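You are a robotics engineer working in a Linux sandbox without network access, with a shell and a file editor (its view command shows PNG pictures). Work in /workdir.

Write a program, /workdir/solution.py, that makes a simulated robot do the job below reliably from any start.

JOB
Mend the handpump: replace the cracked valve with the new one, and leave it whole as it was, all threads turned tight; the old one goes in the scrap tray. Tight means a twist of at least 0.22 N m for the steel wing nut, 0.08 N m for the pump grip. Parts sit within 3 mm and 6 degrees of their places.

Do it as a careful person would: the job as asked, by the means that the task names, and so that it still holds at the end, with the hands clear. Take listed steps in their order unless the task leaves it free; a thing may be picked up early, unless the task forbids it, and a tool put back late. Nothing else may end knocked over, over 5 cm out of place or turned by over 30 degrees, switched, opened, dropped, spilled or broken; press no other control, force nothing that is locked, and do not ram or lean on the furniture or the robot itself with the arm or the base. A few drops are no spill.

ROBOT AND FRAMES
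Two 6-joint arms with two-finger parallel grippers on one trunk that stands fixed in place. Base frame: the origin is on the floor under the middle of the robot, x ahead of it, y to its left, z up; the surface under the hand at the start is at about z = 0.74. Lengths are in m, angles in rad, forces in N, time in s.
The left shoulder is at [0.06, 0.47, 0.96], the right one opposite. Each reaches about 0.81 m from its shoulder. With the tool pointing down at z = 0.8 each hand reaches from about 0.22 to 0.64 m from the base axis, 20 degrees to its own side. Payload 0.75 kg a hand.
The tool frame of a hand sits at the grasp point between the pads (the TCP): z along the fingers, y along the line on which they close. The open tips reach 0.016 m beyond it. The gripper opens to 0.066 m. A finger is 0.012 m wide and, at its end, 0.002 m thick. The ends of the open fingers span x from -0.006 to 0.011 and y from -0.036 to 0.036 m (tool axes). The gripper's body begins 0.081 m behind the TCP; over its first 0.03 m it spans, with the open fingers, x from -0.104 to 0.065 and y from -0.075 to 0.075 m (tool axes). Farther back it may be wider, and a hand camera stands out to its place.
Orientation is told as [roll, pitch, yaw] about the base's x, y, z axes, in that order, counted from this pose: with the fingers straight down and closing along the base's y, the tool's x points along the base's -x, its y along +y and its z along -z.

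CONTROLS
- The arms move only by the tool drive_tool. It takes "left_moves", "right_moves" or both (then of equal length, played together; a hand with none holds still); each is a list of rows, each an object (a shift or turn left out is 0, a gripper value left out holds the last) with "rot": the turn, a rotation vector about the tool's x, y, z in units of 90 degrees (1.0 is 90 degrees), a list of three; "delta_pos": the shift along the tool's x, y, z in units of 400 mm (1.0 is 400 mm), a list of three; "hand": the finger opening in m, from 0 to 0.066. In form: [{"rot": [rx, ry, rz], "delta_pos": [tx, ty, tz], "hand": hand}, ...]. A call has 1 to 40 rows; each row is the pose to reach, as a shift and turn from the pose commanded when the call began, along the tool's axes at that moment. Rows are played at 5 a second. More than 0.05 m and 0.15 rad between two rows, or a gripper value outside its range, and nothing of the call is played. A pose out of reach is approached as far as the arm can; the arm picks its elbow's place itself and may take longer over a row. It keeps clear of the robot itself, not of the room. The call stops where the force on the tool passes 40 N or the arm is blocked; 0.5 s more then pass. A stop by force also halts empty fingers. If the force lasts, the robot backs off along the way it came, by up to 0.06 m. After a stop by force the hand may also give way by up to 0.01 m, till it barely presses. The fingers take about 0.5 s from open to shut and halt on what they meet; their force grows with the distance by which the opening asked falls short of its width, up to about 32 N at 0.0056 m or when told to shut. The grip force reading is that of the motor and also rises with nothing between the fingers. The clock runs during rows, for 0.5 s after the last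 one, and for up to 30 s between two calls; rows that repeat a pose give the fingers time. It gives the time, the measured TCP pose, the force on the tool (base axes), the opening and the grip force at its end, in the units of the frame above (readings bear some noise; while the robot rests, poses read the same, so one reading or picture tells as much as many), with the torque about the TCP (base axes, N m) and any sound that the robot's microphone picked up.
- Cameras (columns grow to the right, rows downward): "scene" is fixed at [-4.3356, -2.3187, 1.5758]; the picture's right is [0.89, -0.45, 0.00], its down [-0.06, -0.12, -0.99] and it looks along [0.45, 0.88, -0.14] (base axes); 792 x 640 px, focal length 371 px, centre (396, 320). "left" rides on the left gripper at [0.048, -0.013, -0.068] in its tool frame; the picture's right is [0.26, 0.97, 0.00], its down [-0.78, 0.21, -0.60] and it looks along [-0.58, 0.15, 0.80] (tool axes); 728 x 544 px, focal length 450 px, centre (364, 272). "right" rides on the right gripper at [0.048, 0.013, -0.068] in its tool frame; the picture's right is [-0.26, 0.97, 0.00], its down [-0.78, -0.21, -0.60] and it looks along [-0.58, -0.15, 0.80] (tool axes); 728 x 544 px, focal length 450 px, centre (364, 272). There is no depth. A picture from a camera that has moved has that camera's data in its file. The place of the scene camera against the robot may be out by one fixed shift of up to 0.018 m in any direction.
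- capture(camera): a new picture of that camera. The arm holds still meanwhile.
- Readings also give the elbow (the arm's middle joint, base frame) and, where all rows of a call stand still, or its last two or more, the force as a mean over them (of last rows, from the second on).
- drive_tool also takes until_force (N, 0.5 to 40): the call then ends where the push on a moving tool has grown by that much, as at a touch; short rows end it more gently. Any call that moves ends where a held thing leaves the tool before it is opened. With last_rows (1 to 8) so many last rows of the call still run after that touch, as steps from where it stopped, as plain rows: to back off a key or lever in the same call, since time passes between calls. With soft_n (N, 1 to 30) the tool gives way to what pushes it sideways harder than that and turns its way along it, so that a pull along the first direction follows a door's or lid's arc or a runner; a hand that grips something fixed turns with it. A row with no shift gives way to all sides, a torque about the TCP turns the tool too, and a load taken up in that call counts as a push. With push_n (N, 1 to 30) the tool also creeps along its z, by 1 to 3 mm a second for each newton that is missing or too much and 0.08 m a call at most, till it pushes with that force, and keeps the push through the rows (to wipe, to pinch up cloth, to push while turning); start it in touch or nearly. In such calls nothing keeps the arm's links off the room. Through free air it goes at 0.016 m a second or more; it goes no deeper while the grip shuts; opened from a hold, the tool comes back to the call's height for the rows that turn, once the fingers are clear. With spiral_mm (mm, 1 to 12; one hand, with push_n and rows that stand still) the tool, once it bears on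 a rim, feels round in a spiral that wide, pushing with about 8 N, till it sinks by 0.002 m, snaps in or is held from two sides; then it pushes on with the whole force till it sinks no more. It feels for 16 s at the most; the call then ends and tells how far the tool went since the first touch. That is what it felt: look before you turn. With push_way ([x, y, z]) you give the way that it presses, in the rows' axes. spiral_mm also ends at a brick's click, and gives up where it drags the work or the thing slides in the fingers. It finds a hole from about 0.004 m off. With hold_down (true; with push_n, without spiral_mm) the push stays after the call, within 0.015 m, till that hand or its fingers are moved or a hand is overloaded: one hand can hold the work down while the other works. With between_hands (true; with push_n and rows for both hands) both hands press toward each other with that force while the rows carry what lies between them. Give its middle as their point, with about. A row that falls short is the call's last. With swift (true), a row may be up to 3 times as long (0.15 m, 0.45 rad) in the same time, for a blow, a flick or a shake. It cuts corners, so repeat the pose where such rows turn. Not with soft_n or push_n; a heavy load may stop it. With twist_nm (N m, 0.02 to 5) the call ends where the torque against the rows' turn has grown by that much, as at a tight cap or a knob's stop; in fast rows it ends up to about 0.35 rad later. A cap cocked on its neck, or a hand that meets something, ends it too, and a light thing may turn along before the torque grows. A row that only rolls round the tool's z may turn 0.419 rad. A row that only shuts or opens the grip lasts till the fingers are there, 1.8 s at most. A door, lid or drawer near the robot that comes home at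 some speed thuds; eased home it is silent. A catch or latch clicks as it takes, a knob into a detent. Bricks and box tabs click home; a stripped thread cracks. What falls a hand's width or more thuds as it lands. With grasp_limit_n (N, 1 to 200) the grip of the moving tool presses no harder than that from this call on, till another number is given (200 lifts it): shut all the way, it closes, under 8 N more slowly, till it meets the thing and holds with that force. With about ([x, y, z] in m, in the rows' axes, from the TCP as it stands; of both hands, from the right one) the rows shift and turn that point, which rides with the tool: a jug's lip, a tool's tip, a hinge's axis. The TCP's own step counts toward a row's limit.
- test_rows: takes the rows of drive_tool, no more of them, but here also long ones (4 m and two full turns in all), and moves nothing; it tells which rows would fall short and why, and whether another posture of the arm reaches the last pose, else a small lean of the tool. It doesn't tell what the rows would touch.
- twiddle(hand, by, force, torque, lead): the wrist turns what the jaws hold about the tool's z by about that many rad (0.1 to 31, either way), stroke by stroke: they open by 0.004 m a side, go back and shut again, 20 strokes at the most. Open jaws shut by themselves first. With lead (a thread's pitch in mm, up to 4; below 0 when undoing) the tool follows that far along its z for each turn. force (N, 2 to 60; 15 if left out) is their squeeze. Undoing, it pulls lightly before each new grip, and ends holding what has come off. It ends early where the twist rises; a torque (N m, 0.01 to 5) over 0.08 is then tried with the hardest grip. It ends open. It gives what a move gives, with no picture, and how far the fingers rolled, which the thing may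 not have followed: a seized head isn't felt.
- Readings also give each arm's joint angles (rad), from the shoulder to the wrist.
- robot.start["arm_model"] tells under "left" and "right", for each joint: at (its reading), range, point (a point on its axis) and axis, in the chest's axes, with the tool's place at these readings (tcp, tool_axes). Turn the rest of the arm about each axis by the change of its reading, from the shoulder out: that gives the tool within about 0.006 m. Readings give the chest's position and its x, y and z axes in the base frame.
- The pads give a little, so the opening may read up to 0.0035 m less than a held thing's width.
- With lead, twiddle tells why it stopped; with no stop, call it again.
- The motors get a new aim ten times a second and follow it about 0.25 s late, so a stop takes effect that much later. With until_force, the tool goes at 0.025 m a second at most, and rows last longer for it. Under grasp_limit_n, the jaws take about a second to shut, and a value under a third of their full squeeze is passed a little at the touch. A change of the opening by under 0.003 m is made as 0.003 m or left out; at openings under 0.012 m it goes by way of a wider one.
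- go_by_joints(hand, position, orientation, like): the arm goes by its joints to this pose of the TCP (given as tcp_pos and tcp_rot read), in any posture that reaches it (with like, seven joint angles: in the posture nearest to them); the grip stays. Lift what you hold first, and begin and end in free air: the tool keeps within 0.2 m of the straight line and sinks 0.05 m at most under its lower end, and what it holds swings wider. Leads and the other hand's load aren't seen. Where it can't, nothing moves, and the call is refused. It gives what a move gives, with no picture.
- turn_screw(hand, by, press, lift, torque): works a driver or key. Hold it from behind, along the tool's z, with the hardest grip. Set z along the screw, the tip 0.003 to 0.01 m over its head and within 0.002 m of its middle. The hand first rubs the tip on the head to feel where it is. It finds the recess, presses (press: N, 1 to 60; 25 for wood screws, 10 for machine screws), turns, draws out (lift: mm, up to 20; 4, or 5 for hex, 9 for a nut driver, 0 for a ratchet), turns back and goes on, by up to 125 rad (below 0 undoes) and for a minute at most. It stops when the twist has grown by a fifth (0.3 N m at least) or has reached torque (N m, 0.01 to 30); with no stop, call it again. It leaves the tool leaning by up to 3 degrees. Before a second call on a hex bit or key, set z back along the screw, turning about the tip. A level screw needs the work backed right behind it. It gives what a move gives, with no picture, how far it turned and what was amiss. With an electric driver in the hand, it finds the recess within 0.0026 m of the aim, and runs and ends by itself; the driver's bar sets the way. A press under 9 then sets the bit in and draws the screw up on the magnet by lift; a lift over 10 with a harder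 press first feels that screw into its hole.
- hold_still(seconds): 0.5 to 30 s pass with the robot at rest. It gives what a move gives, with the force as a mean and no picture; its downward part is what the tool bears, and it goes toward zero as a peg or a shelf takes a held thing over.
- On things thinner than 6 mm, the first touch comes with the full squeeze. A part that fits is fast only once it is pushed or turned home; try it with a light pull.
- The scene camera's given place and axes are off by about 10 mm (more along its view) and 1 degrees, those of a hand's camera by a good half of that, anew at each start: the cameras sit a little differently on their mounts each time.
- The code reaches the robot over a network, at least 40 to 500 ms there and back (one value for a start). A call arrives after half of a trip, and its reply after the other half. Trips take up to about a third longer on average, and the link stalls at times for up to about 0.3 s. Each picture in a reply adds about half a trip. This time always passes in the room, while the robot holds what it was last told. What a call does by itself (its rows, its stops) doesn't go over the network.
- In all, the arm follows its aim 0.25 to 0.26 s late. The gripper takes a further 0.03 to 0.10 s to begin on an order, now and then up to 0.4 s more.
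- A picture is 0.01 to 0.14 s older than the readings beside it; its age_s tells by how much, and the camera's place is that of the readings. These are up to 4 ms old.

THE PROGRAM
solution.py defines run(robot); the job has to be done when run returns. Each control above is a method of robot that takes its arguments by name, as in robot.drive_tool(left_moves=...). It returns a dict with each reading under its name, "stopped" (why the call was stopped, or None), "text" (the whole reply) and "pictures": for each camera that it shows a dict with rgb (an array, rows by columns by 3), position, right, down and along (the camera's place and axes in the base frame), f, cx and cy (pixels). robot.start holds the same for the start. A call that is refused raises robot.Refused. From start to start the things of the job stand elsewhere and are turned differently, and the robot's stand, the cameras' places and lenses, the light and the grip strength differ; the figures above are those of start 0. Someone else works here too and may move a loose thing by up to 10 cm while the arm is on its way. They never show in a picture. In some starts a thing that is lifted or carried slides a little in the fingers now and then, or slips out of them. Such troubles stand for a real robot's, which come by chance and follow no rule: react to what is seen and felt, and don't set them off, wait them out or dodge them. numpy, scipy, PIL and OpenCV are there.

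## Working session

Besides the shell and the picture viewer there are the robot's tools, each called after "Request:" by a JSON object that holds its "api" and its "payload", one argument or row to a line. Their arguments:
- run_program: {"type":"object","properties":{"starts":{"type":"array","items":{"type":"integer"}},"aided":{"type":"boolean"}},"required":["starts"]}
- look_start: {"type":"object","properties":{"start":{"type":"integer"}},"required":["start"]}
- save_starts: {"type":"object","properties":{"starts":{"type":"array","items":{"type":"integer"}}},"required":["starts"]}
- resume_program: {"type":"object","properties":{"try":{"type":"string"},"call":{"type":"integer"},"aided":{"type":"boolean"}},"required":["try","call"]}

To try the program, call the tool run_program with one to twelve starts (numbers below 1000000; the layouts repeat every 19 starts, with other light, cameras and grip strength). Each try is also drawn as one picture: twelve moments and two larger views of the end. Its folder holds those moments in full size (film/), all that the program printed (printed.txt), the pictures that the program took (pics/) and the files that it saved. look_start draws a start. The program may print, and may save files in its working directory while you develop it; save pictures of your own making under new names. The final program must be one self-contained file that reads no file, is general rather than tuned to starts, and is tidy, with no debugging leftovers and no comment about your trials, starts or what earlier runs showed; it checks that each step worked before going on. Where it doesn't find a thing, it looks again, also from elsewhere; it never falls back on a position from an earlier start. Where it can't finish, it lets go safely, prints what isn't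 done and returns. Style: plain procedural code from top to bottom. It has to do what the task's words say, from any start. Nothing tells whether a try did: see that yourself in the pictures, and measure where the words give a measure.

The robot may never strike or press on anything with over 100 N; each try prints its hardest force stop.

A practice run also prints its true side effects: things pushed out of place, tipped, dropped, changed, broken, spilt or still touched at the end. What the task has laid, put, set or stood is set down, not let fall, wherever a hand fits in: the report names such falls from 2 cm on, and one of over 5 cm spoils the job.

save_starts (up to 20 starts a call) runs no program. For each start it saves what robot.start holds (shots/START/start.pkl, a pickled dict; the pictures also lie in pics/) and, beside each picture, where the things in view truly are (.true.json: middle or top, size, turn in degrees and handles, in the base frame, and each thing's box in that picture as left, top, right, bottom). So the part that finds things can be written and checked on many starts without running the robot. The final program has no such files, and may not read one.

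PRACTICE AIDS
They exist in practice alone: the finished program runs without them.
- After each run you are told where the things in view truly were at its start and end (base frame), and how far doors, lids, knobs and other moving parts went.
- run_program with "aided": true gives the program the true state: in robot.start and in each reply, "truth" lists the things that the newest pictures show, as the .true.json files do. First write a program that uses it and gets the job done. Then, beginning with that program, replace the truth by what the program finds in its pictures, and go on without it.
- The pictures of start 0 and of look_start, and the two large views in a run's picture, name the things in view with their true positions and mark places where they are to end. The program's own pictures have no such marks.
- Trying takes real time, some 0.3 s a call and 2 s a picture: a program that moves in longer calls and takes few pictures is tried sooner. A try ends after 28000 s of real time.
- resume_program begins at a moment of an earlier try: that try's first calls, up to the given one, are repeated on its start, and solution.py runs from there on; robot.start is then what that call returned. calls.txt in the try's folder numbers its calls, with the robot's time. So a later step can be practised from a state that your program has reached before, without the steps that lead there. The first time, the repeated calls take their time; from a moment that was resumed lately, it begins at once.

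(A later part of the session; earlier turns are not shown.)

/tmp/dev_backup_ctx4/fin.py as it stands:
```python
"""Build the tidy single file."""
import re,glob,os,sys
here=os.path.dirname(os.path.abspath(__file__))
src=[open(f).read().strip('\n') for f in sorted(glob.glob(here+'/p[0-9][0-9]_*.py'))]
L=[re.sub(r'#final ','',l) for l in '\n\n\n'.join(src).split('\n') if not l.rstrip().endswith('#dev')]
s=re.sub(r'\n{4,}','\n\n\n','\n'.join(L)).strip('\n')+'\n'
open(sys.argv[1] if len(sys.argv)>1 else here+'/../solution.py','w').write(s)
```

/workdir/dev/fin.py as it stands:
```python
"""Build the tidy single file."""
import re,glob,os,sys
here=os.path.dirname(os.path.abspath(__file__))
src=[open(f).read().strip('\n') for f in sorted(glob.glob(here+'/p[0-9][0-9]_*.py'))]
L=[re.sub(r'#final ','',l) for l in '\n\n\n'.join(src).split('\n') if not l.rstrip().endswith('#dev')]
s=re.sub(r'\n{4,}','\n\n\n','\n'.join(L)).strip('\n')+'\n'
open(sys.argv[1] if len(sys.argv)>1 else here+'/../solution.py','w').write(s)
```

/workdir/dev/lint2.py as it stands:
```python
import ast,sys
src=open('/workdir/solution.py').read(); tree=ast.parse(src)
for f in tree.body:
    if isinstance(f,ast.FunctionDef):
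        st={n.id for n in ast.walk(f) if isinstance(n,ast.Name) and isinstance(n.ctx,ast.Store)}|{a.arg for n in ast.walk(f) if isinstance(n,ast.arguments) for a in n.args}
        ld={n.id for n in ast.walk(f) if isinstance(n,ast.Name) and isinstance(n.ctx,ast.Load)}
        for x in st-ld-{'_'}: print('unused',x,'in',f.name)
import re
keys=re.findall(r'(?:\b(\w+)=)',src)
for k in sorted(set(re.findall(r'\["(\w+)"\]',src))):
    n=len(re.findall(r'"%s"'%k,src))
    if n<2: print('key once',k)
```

```bash
cd /workdir; for s in 301 304 305 102 311 104 109 101; do echo == $s; grep -E "^unscrewed" runs/055_start$s/log.txt | cut -c1-200; done; echo; grep -n "lost\|left the tool" runs/055_start305/log.txt | head; awk '/#####.*left wing/{f=1} f' runs/055_start305/log.txt | grep -E "^stroke|^unscrewed|^   \. |TRUTH steel|^refit (left|right) nut|#####" | cut -c1-190 | grep -n "" | sed -n '25,130p' | grep -v "^[0-9]*:stroke.*height [0-5]\." | head -90
```

```text
== 301
unscrewed left nut [-55.16  68.51] {130: 0.38, 145: 0.34, 160: 0.45, 175: 0.49, 190: 0.4, 205: 0.41, 220: 0.36, 235: 0.34, 250: 0.31, 265: 0.34, 280: 0.35, 295: 0.4}
unscrewed right nut [ -47.94 -110.29] {123: 1.39, 138: 1.23, 153: 1.18, 168: 1.44, 183: 1.89, 213: 1.94, 228: 1.47, 243: 1.75, 258: 1.46, 273: 1.4, 288: 1.53}
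== 304
unscrewed left nut [-54.23 -28.67] {129: 0.39, 144: 0.31, 159: 0.46, 174: 0.51, 189: 0.4, 204: 0.42, 219: 0.36, 234: 0.33, 249: 0.32, 264: 0.35, 279: 0.37, 294: 0.43}
unscrewed right nut [ -49.17 -105.98] {124: 1.34, 139: 1.2, 154: 1.26, 169: 1.5, 184: 1.8, 214: 1.93, 229: 1.4, 244: 1.45, 259: 1.35, 274: 1.29, 289: 1.41}
== 305
unscrewed left nut [ -54.41 -130.82] {129: 0.42, 144: 0.27, 159: 0.43, 174: 0.49, 189: 0.37, 204: 0.38, 219: 0.32, 234: 0.3, 249: 0.26, 264: 0.32, 279: 0.4, 294: 0.47}
unscrewed right nut [-53.06 -83.57] {128: 1.5, 143: 1.29, 158: 1.11, 173: 1.31, 188: 1.76, 218: 1.94, 233: 1.53, 248: 1.89, 263: 1.55, 278: 1.48, 293: 1.62}
== 102
unscrewed left nut [ -55.43 -113.76] {130: 0.4, 145: 0.33, 160: 0.45, 175: 0.58, 190: 0.42, 205: 0.45, 220: 0.4, 235: 0.38, 250: 0.34, 265: 0.32, 280: 0.37, 295: 0.47}
unscrewed right nut [ -52.65 -132.7 ] {128: 1.52, 143: 1.37, 158: 1.11, 173: 1.35, 188: 2.16, 218: 2.0, 233: 1.67}
== 311
unscrewed left nut [-53.13 -79.8 ] {128: 0.39, 143: 0.32, 158: 0.48, 173: 0.5, 188: 0.41, 203: 0.43, 218: 0.37, 233: 0.34, 248: 0.33, 263: 0.37, 278: 0.37, 293: 0.42}
unscrewed right nut [ -48.75 -152.59] {124: 1.5, 139: 1.38, 154: 1.1, 169: 1.36, 214: 2.01, 289: 1.92}
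== 104
unscrewed left nut [ -55.14 -148.6 ] {130: 0.41, 145: 0.33, 160: 0.48, 175: 0.51, 190: 0.42, 205: 0.44, 220: 0.37, 235: 0.34, 250: 0.33, 265: 0.37, 280: 0.38, 295: 0.43}
unscrewed right nut [ -45.   -370.66] {120: 1.51, 135: 1.35, 150: 1.1, 165: 1.37, 180: 1.68, 225: 1.57, 240: 1.87, 255: 1.58, 270: 1.52, 285: 1.88}
== 109
unscrewed left nut [-53.98 -96.03] {129: 0.42, 144: 0.34, 159: 0.49, 174: 0.51, 189: 0.43, 204: 0.42, 219: 0.39, 234: 0.35, 249: 0.35, 264: 0.38, 279: 0.39, 294: 0.44}
unscrewed right nut [ -48.72 -115.07] {124: 1.52, 139: 1.27, 154: 1.13, 169: 1.39, 184: 2.08, 214: 1.95, 229: 1.53, 244: 1.91, 259: 1.85, 274: 1.49, 289: 1.87}
== 101
unscrewed left nut [ -52.96 -130.61] {128: 0.39, 143: 0.32, 158: 0.47, 173: 0.51, 188: 0.42, 203: 0.41, 218: 0.39, 233: 0.35, 248: 0.35, 263: 0.37, 278: 0.39, 293: 0.42}
unscrewed right nut [-48.48 -93.48] {123: 1.04, 138: 0.94, 153: 0.7, 168: 0.98, 183: 1.2, 198: 1.48, 213: 1.17, 228: 0.68, 243: 1.17, 258: 0.94, 273: 0.89, 288: 0.94}

410:   . l t=216.7 n=16 p=[-182.49   68.13   66.74] gap=0.0 F=[ 0.1 -0.5  1.4] T=[ 0.01  0.06 -0.03] lag=[-0.2  -0.21 -0.06 -0.12 -0.04  0.17] stopped in row 16 (left hand): the held thing left the tool; the commanded pose is now the measured one ['heard: thud', 'stopped in row 16 (left hand): the held thing left the tool; the commanded pose is now the measured one']
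26:   . l t=185.5 n=27 p=[ -1.82  60.19 189.08] gap=27.8 F=[ 0.3 -0.5  1.7] T=[ 0.01  0.07 -0.12] lag=[ 0.24 -0.7  -0.69  0.21  0.02  0.81]  
27:stroke left nut 180.0 height 6.571822733589745 twist 0.12097061925668473
28:   . l t=191.3 n=25 p=[ -0.17  62.03 189.67] gap=28.0 F=[-0.6  0.1  1.5] T=[ 0.03  0.08 -0.1 ] lag=[-0.08 -0.92 -0.31  0.03 -0.31  0.99]  
29:stroke left nut 141.0 height 7.062550982745303 twist 0.10089095835503305
30:   . l t=192.4 n=2 p=[  0.07  61.85 216.38] gap=27.7 F=[ 0.7 -0.8 -1.5] T=[0.01 0.02 0.03] lag=[ 0.44 -1.62 -1.56 -0.09  0.45 -0.11]  
31:      TRUTH steel wing nut [0.49, 0.16, 0.92] yaw -144.0 tilt 0 [0.909, 0.931]
32:      TRUTH steel wing nut [0.49, 0.04, 0.913] yaw -90.0 tilt 0 [0.902, 0.923]
33:refit left nut 0.92 171 0.03 [ -0.21  60.29 168.81] yaw -54.4 moved [-0.21  0.29 -0.25] [-0.27 -0.05  3.5 ]
34:unscrewed left nut [ -54.41 -130.82] {129: 0.42, 144: 0.27, 159: 0.43, 174: 0.49, 189: 0.37, 204: 0.38, 219: 0.32, 234: 0.3, 249: 0.26, 264: 0.32, 279: 0.4, 294: 0.47}
35:   . l t=199.4 n=24 p=[ -1.23  59.52 190.02] gap=27.8 F=[ 0.  -0.2  0.7] T=[ 0.01  0.05 -0.04] lag=[ 0.1  -0.76 -0.58  0.08  0.14  0.68]  
36:stroke left nut 144.0 height 7.3097626591603255 twist 0.0408134673419359
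37:   . l t=200.5 n=2 p=[ -0.28  60.08 214.4 ] gap=27.7 F=[-0.6  0.5 -2. ] T=[ 0.   -0.05  0.03] lag=[-0.19 -2.09 -1.16 -0.15  0.26 -0.03]  
38:   . l t=204.3 n=10 p=[  2.67  61.08 233.28] gap=30.7 F=[-5.   2.8 -1.4] T=[-0.04 -0.02  0.08] lag=[-0.24 -0.47 -1.41 -0.12  0.3  -0.57]  
39:      TRUTH steel wing nut [0.49, 0.16, 0.92] yaw 6.0 tilt 0 [0.909, 0.931]
40:      TRUTH steel wing nut [0.49, 0.04, 0.913] yaw -90.0 tilt 0 [0.902, 0.923]
41:refit left nut 0.9 145 0.02 [  0.49  59.7  169.01] yaw 96.0 moved [ 0.49 -0.3  -0.3 ] [0.02 0.11 6.3 ]
42:   . l t=207.2 n=5 p=[  3.45  60.47 196.05] gap=30.7 F=[ 1.1 -2.   2.5] T=[-0.01  0.04 -0.02] lag=[-0.2  -0.44 -0.7  -0.    0.33  0.51]  
43:   . l t=208.8 n=4 p=[  2.91  59.71 189.95] gap=30.7 F=[-2.1  1.8  0.3] T=[-0.02 -0.01 -0.05] lag=[ 0.27 -0.64 -0.17 -0.16 -0.32  0.14]  
44:   . l t=210.1 n=2 p=[  2.98  59.77 189.57] gap=16.3 F=[ 0.3 -0.5  3.6] T=[ 0.01  0.12 -0.06] lag=[ 0.28 -0.62 -0.27 -0.16 -0.21  0.14]  
45:   . l t=211.8 n=5 p=[  2.57  61.07 217.49] gap=16.3 F=[-0.5 -0.2 -3.4] T=[ 0.01 -0.08  0.03] lag=[-0.39 -1.96 -1.44  0.5   0.22 -0.28]  
46:   . l t=216.7 n=16 p=[-182.49   68.13   66.74] gap=0.0 F=[ 0.1 -0.5  1.4] T=[ 0.01  0.06 -0.03] lag=[-0.2  -0.21 -0.06 -0.12 -0.04  0.17] stopped in row 16 (left hand): the held thing left 
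47:   . l t=220.5 n=5 p=[-246.29   98.25  174.17] gap=65.9 F=[ 1.2 -2.  -0.9] T=[-0.03 -0.03 -0.05] lag=[ 0.28 -1.44 -0.49  0.03  0.37  0.43]  
48:      TRUTH steel wing nut [0.309, 0.168, 0.751] yaw -50.0 tilt 0 [0.74, 0.762]
49:      TRUTH steel wing nut [0.49, 0.04, 0.913] yaw -90.0 tilt 0 [0.902, 0.923]
50:refit left nut 0.9 84 0.11 [-180.71   67.77   -0.01] yaw 40.0 moved [ 3.01 -1.32 -0.01] [ 0.    0.01 -0.31]
51:##### take off the right wing nut
52:   . l t=229.9 n=15 p=[ -9.13 -57.57 208.01] gap=28.0 F=[-5.2  6.1 -1.8] T=[-0.02 -0.07  0.02] lag=[-0.17 -0.48 -1.17  0.22 -0.25 -0.62]  
53:      TRUTH steel wing nut [0.309, 0.168, 0.751] yaw -50.0 tilt 0 [0.74, 0.762]
54:      TRUTH steel wing nut [0.49, 0.04, 0.913] yaw -90.0 tilt 0 [0.902, 0.923]
55:refit right nut 0.92 121 0.01 [  0.46 -59.88 162.28] yaw -0.8 moved [0.46 0.12 0.28] [-0.14  0.19 -0.8 ]
56:   . l t=237.1 n=26 p=[ -2.38 -57.39 182.01] gap=28.2 F=[-0.8  1.   1.6] T=[-0.01  0.04 -0.09] lag=[-0.06 -0.74 -0.9  -0.07 -0.    0.66]  
58:   . l t=243.4 n=27 p=[ -2.94 -58.6  183.  ] gap=28.2 F=[-1.4 -0.1  0.4] T=[ 0.    0.03 -0.07] lag=[-0.23 -0.57 -1.18 -0.23  0.36  0.43]  
60:   . l t=249.6 n=27 p=[ -3.87 -59.49 183.73] gap=28.2 F=[-3.6  4.1  0.6] T=[-0.05 -0.08 -0.09] lag=[-0.35 -0.65 -1.   -0.26  0.19  0.94]  
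62:   . l t=255.7 n=27 p=[ -3.37 -59.36 183.65] gap=28.2 F=[-2.4  0.6  0. ] T=[ 0.07  0.04 -0.05] lag=[-0.32 -1.   -0.46 -0.23 -0.19  0.78]  
64:   . l t=262.9 n=31 p=[ -3.15 -60.44 182.62] gap=28.2 F=[ 2.4 -3.7  1.5] T=[ 0.01  0.   -0.1 ] lag=[-0.35 -1.08 -0.65 -0.29  0.28  0.56]  
66:   . l t=269.0 n=27 p=[ -4.67 -62.2  185.04] gap=28.2 F=[ 0.1 -1.6  1.7] T=[ 0.06  0.05 -0.12] lag=[-0.54 -0.71 -1.03 -0.33  0.63  0.75]  
68:   . l t=275.4 n=27 p=[ -3.62 -59.39 186.37] gap=28.2 F=[-3.8  2.7 -0.9] T=[-0.03  0.01 -0.11] lag=[-0.27 -0.76 -0.73 -0.45 -0.01  0.54]  
70:   . l t=281.5 n=27 p=[ -3.72 -59.39 186.93] gap=28.2 F=[-4.   3.6 -0.5] T=[-0.01 -0.01 -0.09] lag=[-0.31 -0.85 -0.57 -0.36 -0.18  0.98]  
72:   . l t=287.8 n=27 p=[ -3.59 -59.99 186.85] gap=28.3 F=[-1.3  0.4  0.5] T=[ 0.04  0.06 -0.12] lag=[-0.33 -1.04 -0.35 -0.37 -0.2   0.39]  
74:   . l t=293.9 n=27 p=[ -3.29 -60.46 185.86] gap=28.2 F=[0.4 0.  2. ] T=[ 0.09  0.   -0.09] lag=[-0.38 -1.15 -0.49 -0.21  0.09  0.91]  
75:stroke right nut 179.0 height 6.415608855969883 twist 0.11344323677326718
76:   . l t=300.1 n=27 p=[ -3.01 -60.73 185.6 ] gap=28.2 F=[ 4.3 -5.2  3.4] T=[ 0.06  0.07 -0.03] lag=[-0.41 -1.23 -0.53 -0.16  0.25  0.79]  
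77:stroke right nut 180.0 height 7.039186695151755 twist 0.04822656542590264
78:   . l t=306.0 n=26 p=[ -4.19 -59.55 189.68] gap=28.3 F=[-1.5  0.5 -0.2] T=[ 0.04  0.07 -0.04] lag=[-0.3  -0.73 -0.74 -0.16 -0.1   0.89]  
79:stroke right nut 155.0 height 7.4 twist 0.051174672485288314
80:   . l t=307.1 n=2 p=[-10.97 -60.17 214.16] gap=28.0 F=[-0.1 -0.8 -2.2] T=[-0.02 -0.03 -0.01] lag=[ 0.19 -2.04 -1.35 -0.3   0.08  0.1 ]  
81:      TRUTH steel wing nut [0.309, 0.168, 0.751] yaw -50.0 tilt 0 [0.74, 0.762]
82:      TRUTH steel wing nut [0.49, 0.04, 0.92] yaw -144.0 tilt 0 [0.909, 0.931]
83:refit right nut 0.96 161 0.03 [  0.05 -59.5  169.49] yaw -53.9 moved [0.05 0.5  0.09] [0.12 0.03 4.75]
84:unscrewed right nut [-53.06 -83.57] {128: 1.5, 143: 1.29, 158: 1.11, 173: 1.31, 188: 1.76, 218: 1.94, 233: 1.53, 248: 1.89, 263: 1.55, 278: 1.48, 293: 1.62}
85:   . l t=315.7 n=25 p=[ -1.18 -58.07 190.61] gap=28.0 F=[ 2.  -1.6  0.7] T=[ 0.02  0.05 -0.05] lag=[-0.09 -0.69 -0.82 -0.2   0.26  0.74]  
86:stroke right nut 158.0 height 7.4 twist 0.05435226676604732
87:   . l t=316.8 n=2 p=[-11.08 -60.8  215.14] gap=28.0 F=[-0.1  0.7 -1.4] T=[-0.05  0.   -0.09] lag=[ 0.01 -2.05 -1.22  0.06  0.06  0.07]  
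88:   . l t=321.0 n=12 p=[ -7.41 -62.14 235.82] gap=28.0 F=[ 0.8 -2.7 -0.9] T=[-0.03  0.01  0.02] lag=[ 0.31 -2.29  0.12 -0.67 -0.44 -0.12]  
89:   . l t=322.1 n=2 p=[ -7.34 -61.92 236.27] gap=31.0 F=[ 3.4 -5.2  0.9] T=[0.   0.   0.04] lag=[ 0.31 -2.23  0.09 -0.63 -0.45 -0.06]  
90:      TRUTH steel wing nut [0.309, 0.168, 0.751] yaw -50.0 tilt 0 [0.74, 0.762]
91:      TRUTH steel wing nut [0.49, 0.04, 0.92] yaw 22.0 tilt 0 [0.909, 0.931]
92:refit right nut 0.97 133 0.04 [  0.36 -59.17 169.43] yaw 112.1 moved [0.36 0.83 0.03] [0.07 0.05 8.21]
93:   . l t=325.3 n=5 p=[ -6.5  -61.53 200.28] gap=31.0 F=[-4.1  7.5 -1.3] T=[-0.05  0.03 -0.04] lag=[ 0.3  -0.65 -0.71 -0.42 -0.26  0.65]  
94:   . l t=327.0 n=5 p=[ -6.24 -62.32 189.49] gap=31.0 F=[ 1.  -1.2  2.1] T=[ 0.05  0.07 -0.03] lag=[ 0.28 -0.99  0.53 -0.49 -0.78  0.69]  
95:   . l t=328.3 n=2 p=[ -6.17 -62.61 185.38] gap=16.3 F=[ 3.8 -5.7  4.5] T=[ 0.01  0.11 -0.04] lag=[ 0.14 -0.75 -0.9   0.09  0.42 -0.18]  
96:   . l t=330.2 n=6 p=[ -6.31 -61.61 221.04] gap=16.3 F=[-4.6  7.5 -2.5] T=[-0.05 -0.05  0.03] lag=[-0.23 -0.71 -0.76 -0.28 -0.12 -0.09]  
97:   . l t=344.9 n=36 p=[-165.19  147.44   61.7 ] gap=16.3 F=[0.2 0.  1.4] T=[-0.03  0.07  0.  ] lag=[-0.16 -0.18  0.26  0.73 -0.08 -0.8 ]  
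98:      TRUTH steel wing nut [0.309, 0.168, 0.751] yaw -50.0 tilt 0 [0.74, 0.762]
99:      TRUTH steel wing nut [0.327, 0.241, 0.793] yaw -81.0 tilt 1 [0.782, 0.804]
100:refit right nut 0.93 138 0.08 [-164.16  140.51   43.09] yaw 9.3 moved [-0.12  0.13 -1.96] [-0.02  1.08 -0.79]
101:   . l t=347.2 n=5 p=[-167.6   147.88   25.59] gap=16.3 F=[ 1.  -0.2  1.1] T=[0.06 0.04 0.05] lag=[ 0.37 -0.23  0.04  0.65  0.3  -0.69]  
102:   . l t=348.8 n=4 p=[-165.46  145.26   19.27] gap=16.3 F=[-3.4  2.2  7.1] T=[0.05 0.14 0.01] lag=[ 0.24  0.08 -0.62  0.51  0.14 -0.49]  
103:   . l t=350.5 n=2 p=[-165.15  145.18   19.68] gap=30.4 F=[-0.1  0.1  0.4] T=[ 0.06 -0.03  0.01] lag=[ 0.34  0.08 -0.61  0.53 -0.04 -0.16]  
104:   . l t=352.2 n=5 p=[-165.33  145.38   64.04] gap=30.4 F=[ 2.3 -1.  -2.1] T=[-0.05  0.   -0.01] lag=[ 0.33 -1.36  0.04 -0.37 -0.04  1.04]  
105:      TRUTH steel wing nut [0.309, 0.168, 0.751] yaw -50.0 tilt 0 [0.74, 0.762]
106:      TRUTH steel wing nut [0.328, 0.238, 0.751] yaw -80.0 tilt 0 [0.74, 0.762]
107:refit right nut 0.97 139 0.13 [-162.43  136.71    0.06] yaw 9.9 moved [ 1.38 -1.35  0.06] [0.02 0.04 0.14]
108:   . l t=359.5 n=28 p=[-190.82  371.31  359.41] gap=30.4 F=[-0.7 -0.7 -2.1] T=[-0.03 -0.07 -0.07] lag=[-0.18 -0.65 -1.31 -0.09  0.38  0.47]  
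```

```bash
cd /workdir; python dev/fin.py; python dev/lint.py | grep -v unused; python dev/lint2.py | grep unused; wc -l solution.py; sed -n 1,24p solution.py; cat dev/p72_stack.py
```

```text
2350 solution.py
"""Mend the handpump: change its cracked valve for the new one and screw it together again.

The left arm takes off the two wing nuts, lifts barrel, head, cover and plunger off as one stack (so the
pump grip's thread stays tight), changes the valve under the cage, and puts everything back in reverse order.
The right arm watches the stack go over the rods, and carries what lies out of the left arm's reach.

Things are found by fitting simple solids to the edges in the hand cameras' pictures. The pump also serves
to measure the errors of the joints and cameras. The file goes from these tools up to the job, in `run`.
"""
import heapq
import itertools

import cv2
import numpy as np
from scipy.optimize import least_squares
from scipy.spatial.transform import Rotation


# ---------------------------------------------------------------- poses

UP = np.array([0.0, 0.0, 1.0])
FINGERS_DOWN = np.diag([-1.0, 1.0, -1.0])


# ---------------------------------------------------------------- the pump's upper part
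# Barrel, head, cover and plunger are lifted as one stack, by the barrel and from the side. The barrel is
# held low, so that the loose head stays clear of the fingers even if it slides in them.

SIDE_GRASP = pose([0, 0, 0.081], tool_axes(np.radians(-80), np.radians(74))) @ pose([0, 0, -0.01])
BARREL_WIDTH = 0.0565
PLUNGER_DROP = 0.018  # how far the plunger sinks once it is off the cage
LIFTED = 0.168  # the barrel's foot is then well above the rods
ON_BENCH = -SEAT_FLOOR
LUGS_FOOT = 0.129


def backed(hand, distance):
    """A side grasp's pose, drawn back level."""
    return pose(-distance * unit(hand[:3, 2] * [1, 1, 0]) + 0.05 * distance * UP) @ hand


def stack_park(arm):
    """The pose on the bench at which the stack can be left."""
    options = []
    for x in np.arange(-0.1, 0.07, 0.02):
        for y in (0.23, 0.25, 0.27):
            for yaw in np.radians([0, 10, 20, 30, 40]):
                at = spun(yaw, [x, y, ON_BENCH])
                hand = at @ SIDE_GRASP
                options.append((0.5 * yaw + abs(x) + 3 * y, [above(hand, 0.01), above(backed(hand, 0.12), 0.01),
                                                             above(hand, LIFTED - ON_BENCH)], at))
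    best = best_of(arm, options, BARREL_WIDTH)
    if best is None:
        raise Trouble("there is no room on the bench for the pump's upper part")
    return best[2]


def note_stack_at(things, at):
    """Note a pose for the standing barrel, and move the notes of cover and grip along with it."""
    motion = at @ inverse(things["barrel"]["at"])
    for name in STACKED:
        things[name]["at"] = motion @ things[name]["at"]
    sink_plunger(things)


def stack_guesses(view, at):
    """Poses at which the stack may stand: first the noted one, then what the picture suggests on the bench near by."""
    yield at
    rests = [spun(yaw_of(at) + yaw, ON_BENCH * UP) for yaw in np.radians(np.arange(-48, 49, 12))]
    yield from likely_places(view, SHAPES["barrel"] + COVER, view["camera"], rests, at[:3, 3], 0.12, 1.0)


def see_stack(arm, view):
    """Note how barrel, cover and grip stand. Tells whether they are there."""
    things = arm["things"]
    before = things["barrel"]["at"]
    for guess in stack_guesses(view, before):
        note_stack_at(things, guess)
        at, share = refit(arm, view, "barrel", guess, STANDING, (12, 6, 3))
        note_stack_at(things, at if share >= 0.6 else before)
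        if share >= 0.6:
            break
    else:
        return False
    riding = [above(at, 0.021)] + [at @ about(HOMES[name], [-0.175 * np.sign(HOMES[name][1]), 0, 0]) for name in NUTS]
    if not (best_fit(arm, view, "cover", [things["cover"]["at"], at], [0.01, 0.01, 0.1, 0.004, 0.004, 0.001], (14, 8, 4, 3))
            or best_fit(arm, view, "cover", riding, ANY_WAY, (14, 8, 4, 3))):
        return False
    turned = [things["grip"]["at"] @ spun(yaw) for yaw in (0.0, 0.3, -0.3, 0.6, -0.6)]
    best_fit(arm, view, "grip", turned, [0.01, 0.01, 0.1, 0.004, 0.004, 0.001], (14, 8, 4, 3))
    return True


def cover_miss(things):
    """How far the cover's holes are from those of the head."""
    holes = [HOMES[name] for name in NUTS]
    return np.linalg.norm(apply(place_of(things["cover"]), holes) - apply(place_of(things["barrel"]), holes), axis=1).max()


def square_cover(arm):
    """Take the cover by one end and lay it true on the head."""
    things = arm["things"]
    at, goal = things["cover"]["at"], things["barrel"]["at"]
    grasps = [tips_at([0, y, 0.152], tool_axes(azimuth, lean)) for y in (-0.055, 0.055)
              for azimuth in (-np.pi / 2, np.pi / 2) for lean in LEANS]
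    way = best_of(arm, [(awkwardness(arm, at @ grasp), [at @ grasp, above(at @ grasp, HOVER), goal @ grasp], grasp)
                        for grasp in grasps], 0.062, ["cover", "barrel", "base"], wanted=0.006)
    if way is None:
        raise Trouble("the hand cannot get at the cover")
    go(arm, way[1][1], 0.062)
    glide(arm, way[1][0], 0.008)
    set_grip(arm, 0.0)
    sideways = (hand_at(arm) - way[1][0])[:3, 3] @ at[:3, 0]
    hand = goal @ inverse(at) @ pose(hand_at(arm)[:3, 3] - sideways * at[:3, 0], way[1][0][:3, :3])
    riding = max(apply(at, HOMES[name])[2] for name in NUTS) - apply(goal, COVER_TOP * UP)[2]
    lead = glide(arm, above(hand, max(riding, 0.0) + 0.001), 0.002)
    lead = glide(arm, above(hand, max(riding, 0.0) + 0.0005), 0.002, lead)
    glide(arm, hand, 0.003, lead)
    set_grip(arm, 0.062)
    things["cover"]["at"] = goal
    glide(arm, above(hand, HOVER), 0.012)


def square_grip(arm):
    """Turn the pump's grip back to how it stood, by shutting the fingers on it."""
    grip = arm["things"]["grip"]
    grasps = [tips_at(0.206 * UP, tool_axes(azimuth, lean)) for azimuth in (0, np.pi) for lean in LEANS]
    way = best_of(arm, [(awkwardness(arm, grasp), [grasp, above(grasp, HOVER)]) for grasp in grasps], 0.05)
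    if way and abs(wrap(yaw_of(grip["at"]), np.pi)) > np.radians(3.5):
        go(arm, way[1][1], 0.05)
        glide(arm, way[1][0], 0.008)
        set_grip(arm, 0.018)
        set_grip(arm, 0.05)
        grip["at"] = np.eye(4)
        glide(arm, way[1][1], 0.012)


def grasp_stack(arm):
    things = arm["things"]
    hand = things["barrel"]["at"] @ SIDE_GRASP
    go(arm, above(backed(hand, 0.12), 0.01), OPEN)
    lead = glide(arm, backed(hand, 0.05), 0.012)
    glide(arm, hand, 0.005, lead)
    set_grip(arm, 0.0)
    if abs(arm["gap"] - BARREL_WIDTH) > 0.004:
        leave_stack(arm)
        raise Slipped("the fingers missed the barrel")
    count_as_held(arm, STACKED)
    arm["load"] = 1.0


def leave_stack(arm):
    hand = hand_at(arm)
    set_grip(arm, OPEN)
    glide(arm, backed(hand, 0.05), 0.008)
    glide(arm, above(backed(hand, 0.12), 0.01), 0.015)


def move_stack(arm, at, step):
    """Take the held stack to a pose, slowly enough for the loose cover to stay put."""
    glide(arm, at @ inverse(arm["things"]["barrel"]["in_hand"]), step)


def see_stack_in_hand(arm):
    """Note how far the barrel has slid down in the fingers. Tells whether the head is still well clear of them."""
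    things, view = arm["things"], look(arm)
    maps, at, scores = edge_maps(view, 1.0), place_of(things["barrel"]), []
    solids = [dict(HEAD[0], edges=CREASES)] + SPOUT + moved(BARREL, np.eye(4), HIDES)
    hiding = moved(fingers(view["gap"]), hand_at(arm), HIDES)
    slides = np.arange(-0.004, 0.04, 0.001)
    for slide in slides:
        _, pixels, normals, _, _ = visible_edges(view, moved(solids, above(at, -slide)) + hiding, view["camera"], 4.0)
        columns, rows = (pixels + 1).astype(int).T
        scores.append(maps[way_of(normals), rows, columns].sum() / max(len(rows), 40))
    note("slide", slides[np.argmax(scores)].round(3), round(max(scores), 2), np.sort(scores)[-8].round(2))  #dev
    for name in STACKED:
        note_place(things[name], above(place_of(things[name]), -slides[np.argmax(scores)]))
    slid = (inverse(things["barrel"]["in_hand"]) - SIDE_GRASP)[2, 3]
    return slid < 0.016 and abs(arm["gap"] - arm["width"]) < 0.0012


def release_stack(arm, at):
    """Let the stack down the last bit to where it is to stand, and draw the hand back."""
    things = arm["things"]
    move_stack(arm, above(at, 0.004), 0.004)
    arm["load"] = 0.0
    glide(arm, above(hand_at(arm), at[2, 3] - place_of(things["barrel"])[2, 3]), 0.002)
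    count_as_let_go(arm)
    note_stack_at(things, at)
    leave_stack(arm)


def sink_plunger(things):
    """Note that the plunger rests on the cage in the pump, and hangs from the cover anywhere else."""
    barrel, grip = place_of(things["barrel"]), place_of(things["grip"])
    drop = 0.0 if at_home(things, "barrel", 0.01) else PLUNGER_DROP
    note_place(things["grip"], above(grip, barrel[2, 3] - drop - grip[2, 3]))


def raise_stack(arm):
    """Lift the stack from where it stands to above the rods. If it slides too far, it is stood there again."""
    things = arm["things"]
    start = things["barrel"]["at"]
    grasp_stack(arm)
    for height, step in ((start[2, 3] + 0.035, 0.004), (LIFTED, 0.007)):
        move_stack(arm, above(start, height - start[2, 3]), step)
        sink_plunger(things)
        if not see_stack_in_hand(arm):
            stand_stack(arm, start)
            raise Slipped("the barrel has slid in the fingers")


def stand_stack(arm, at):
    """Let the held stack down on the pump or on the bench, from straight above."""
    if at[2, 3] > ON_BENCH / 2 and place_of(arm["things"]["barrel"])[2, 3] > ROD_TOP - LUGS_FOOT:
        thread_stack(arm)
    elif at[2, 3] < ON_BENCH / 2:
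        move_stack(arm, above(at, 0.025), 0.008)
        see_stack_in_hand(arm)
    release_stack(arm, at)


def carry_stack(arm, at):
    """Move the standing stack to a pose on the pump or on the bench."""
    raise_stack(arm)
    move_stack(arm, above(at, LIFTED - at[2, 3]), 0.005)
    see_stack_in_hand(arm)
    stand_stack(arm, at)


def find_stack(arm):
    """Look at the standing stack till it is made out."""
    things = arm["things"]
    x, y, _ = things["barrel"]["at"][:3, 3]
    note_stack_at(things, spun(yaw_of(things["barrel"]["at"]), [x, y, 0.0 if np.hypot(x, y) < 0.1 else ON_BENCH]))
    make_way(arm["other"])
    for swing in (0.0, 0.5, -0.5, 0.9, -0.9):
        view = look_at(arm, apply(things["barrel"]["at"], 0.13 * UP), 0.24, 0.1, swing)
        if view and at_home(things, "barrel", 0.01):
            sight_pump(arm, view, without=["cover", "grip"])
        if view and see_stack(arm, view):
            note("cover miss", cover_miss(things), "grip yaw", np.degrees(yaw_of(things["grip"]["at"])))  #dev
            return
    raise Trouble("the pump's upper part is not to be found")


def check_stack(arm):
    """Look at the standing stack, and see to it that its cover lies as true as the hand can lay it."""
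    for allowed in (0.0012, 0.0016, 0.002, 0.003, 0.003):
        find_stack(arm)
        if cover_miss(arm["things"]) < max(allowed, 0.0025 * at_home(arm["things"], "barrel", 0.01)):
            return
        square_cover(arm)
    raise Trouble("the cover does not lie true")


def watch_stack(arm, swings):
    """Have the other arm's camera measure, from two sides, how the held stack hangs over the rods."""
    things, other = arm["things"], arm["other"]
    at = place_of(things["barrel"])
    pivot, total, pull = apply(at, 0.135 * UP), np.diag(1 / np.square(ANY_WAY)), np.zeros(6)
    for swing in swings:
        view = look_at(other, 0.1 * UP, 0.28, 0.4, swing)
        if view and any(sight_pump(other, view, rough) for rough in (False, True)):
            motion, share, _, covariance = fit(view, moved(things["barrel"]["solids"], at), view["camera"], pivot, ANY_WAY,
                                               (16, 8, 4, 3), scenery(other, view, ["barrel"]), 3.0)
            along = np.r_[0, 0, 0, 0.01 * (pivot - view["camera"][:3, 3])]
            information = np.linalg.inv(covariance + np.outer(along, along)) * (share > 0.5)
            note("watch", round(share, 2), view["camera"][:3, 3], (apply(motion, pivot) - pivot) * 1000, np.degrees(turn_vector(motion[:3, :3])))  #dev
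            total = total + information
            pull = pull + information @ np.r_[turn_vector(motion[:3, :3]), apply(motion, pivot) - pivot]
    state = np.linalg.solve(total, pull)
    for name in STACKED:
        note_place(things[name], about(pivot, state[:3], state[3:]) @ place_of(things[name]))
    note_stack(things)  #dev


def note_stack(things):  #dev
    at = place_of(things["barrel"])  #dev
    note("stack head", apply(at, 0.135 * UP) * 1000, "foot", apply(at, 0.035 * UP) * 1000, np.degrees(turn_vector(at[:3, :3])))  #dev


def thread_stack(arm):
    """Let the held stack down till the rods have gone through head and cover."""
    barrel, swings = arm["things"]["barrel"], [-0.55, 0.55]
    clear = ROD_TOP - LUGS_FOOT + 0.005
    for x, y, yaw in [(0, 0, 0), (0, 0, 0), (1, 0, 0), (-1, 0, 0), (0, 1, 0), (0, -1, 0), (0, 0, 1), (0, 0, -1)] * 2:
        move_stack(arm, pose((clear + 0.018) * UP), 0.007)
        watch_stack(arm, swings)
        swings.reverse()
        hand = spun(0.025 * yaw, [0.0015 * x, 0.0015 * y, 0]) @ inverse(barrel["in_hand"])
        lead = home_in(arm, above(hand, clear), 0.008)
        for start, end in ((clear, clear - 0.013), (clear - 0.013, clear - 0.029)):
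            glide(arm, above(hand, end), 0.002, lead, above(hand, start))
            note_stack(arm["things"])  #dev
            if place_of(barrel)[2, 3] > end + 0.003:
                break
        else:
            return
    raise Trouble("the pump's upper part does not go down the rods")
```

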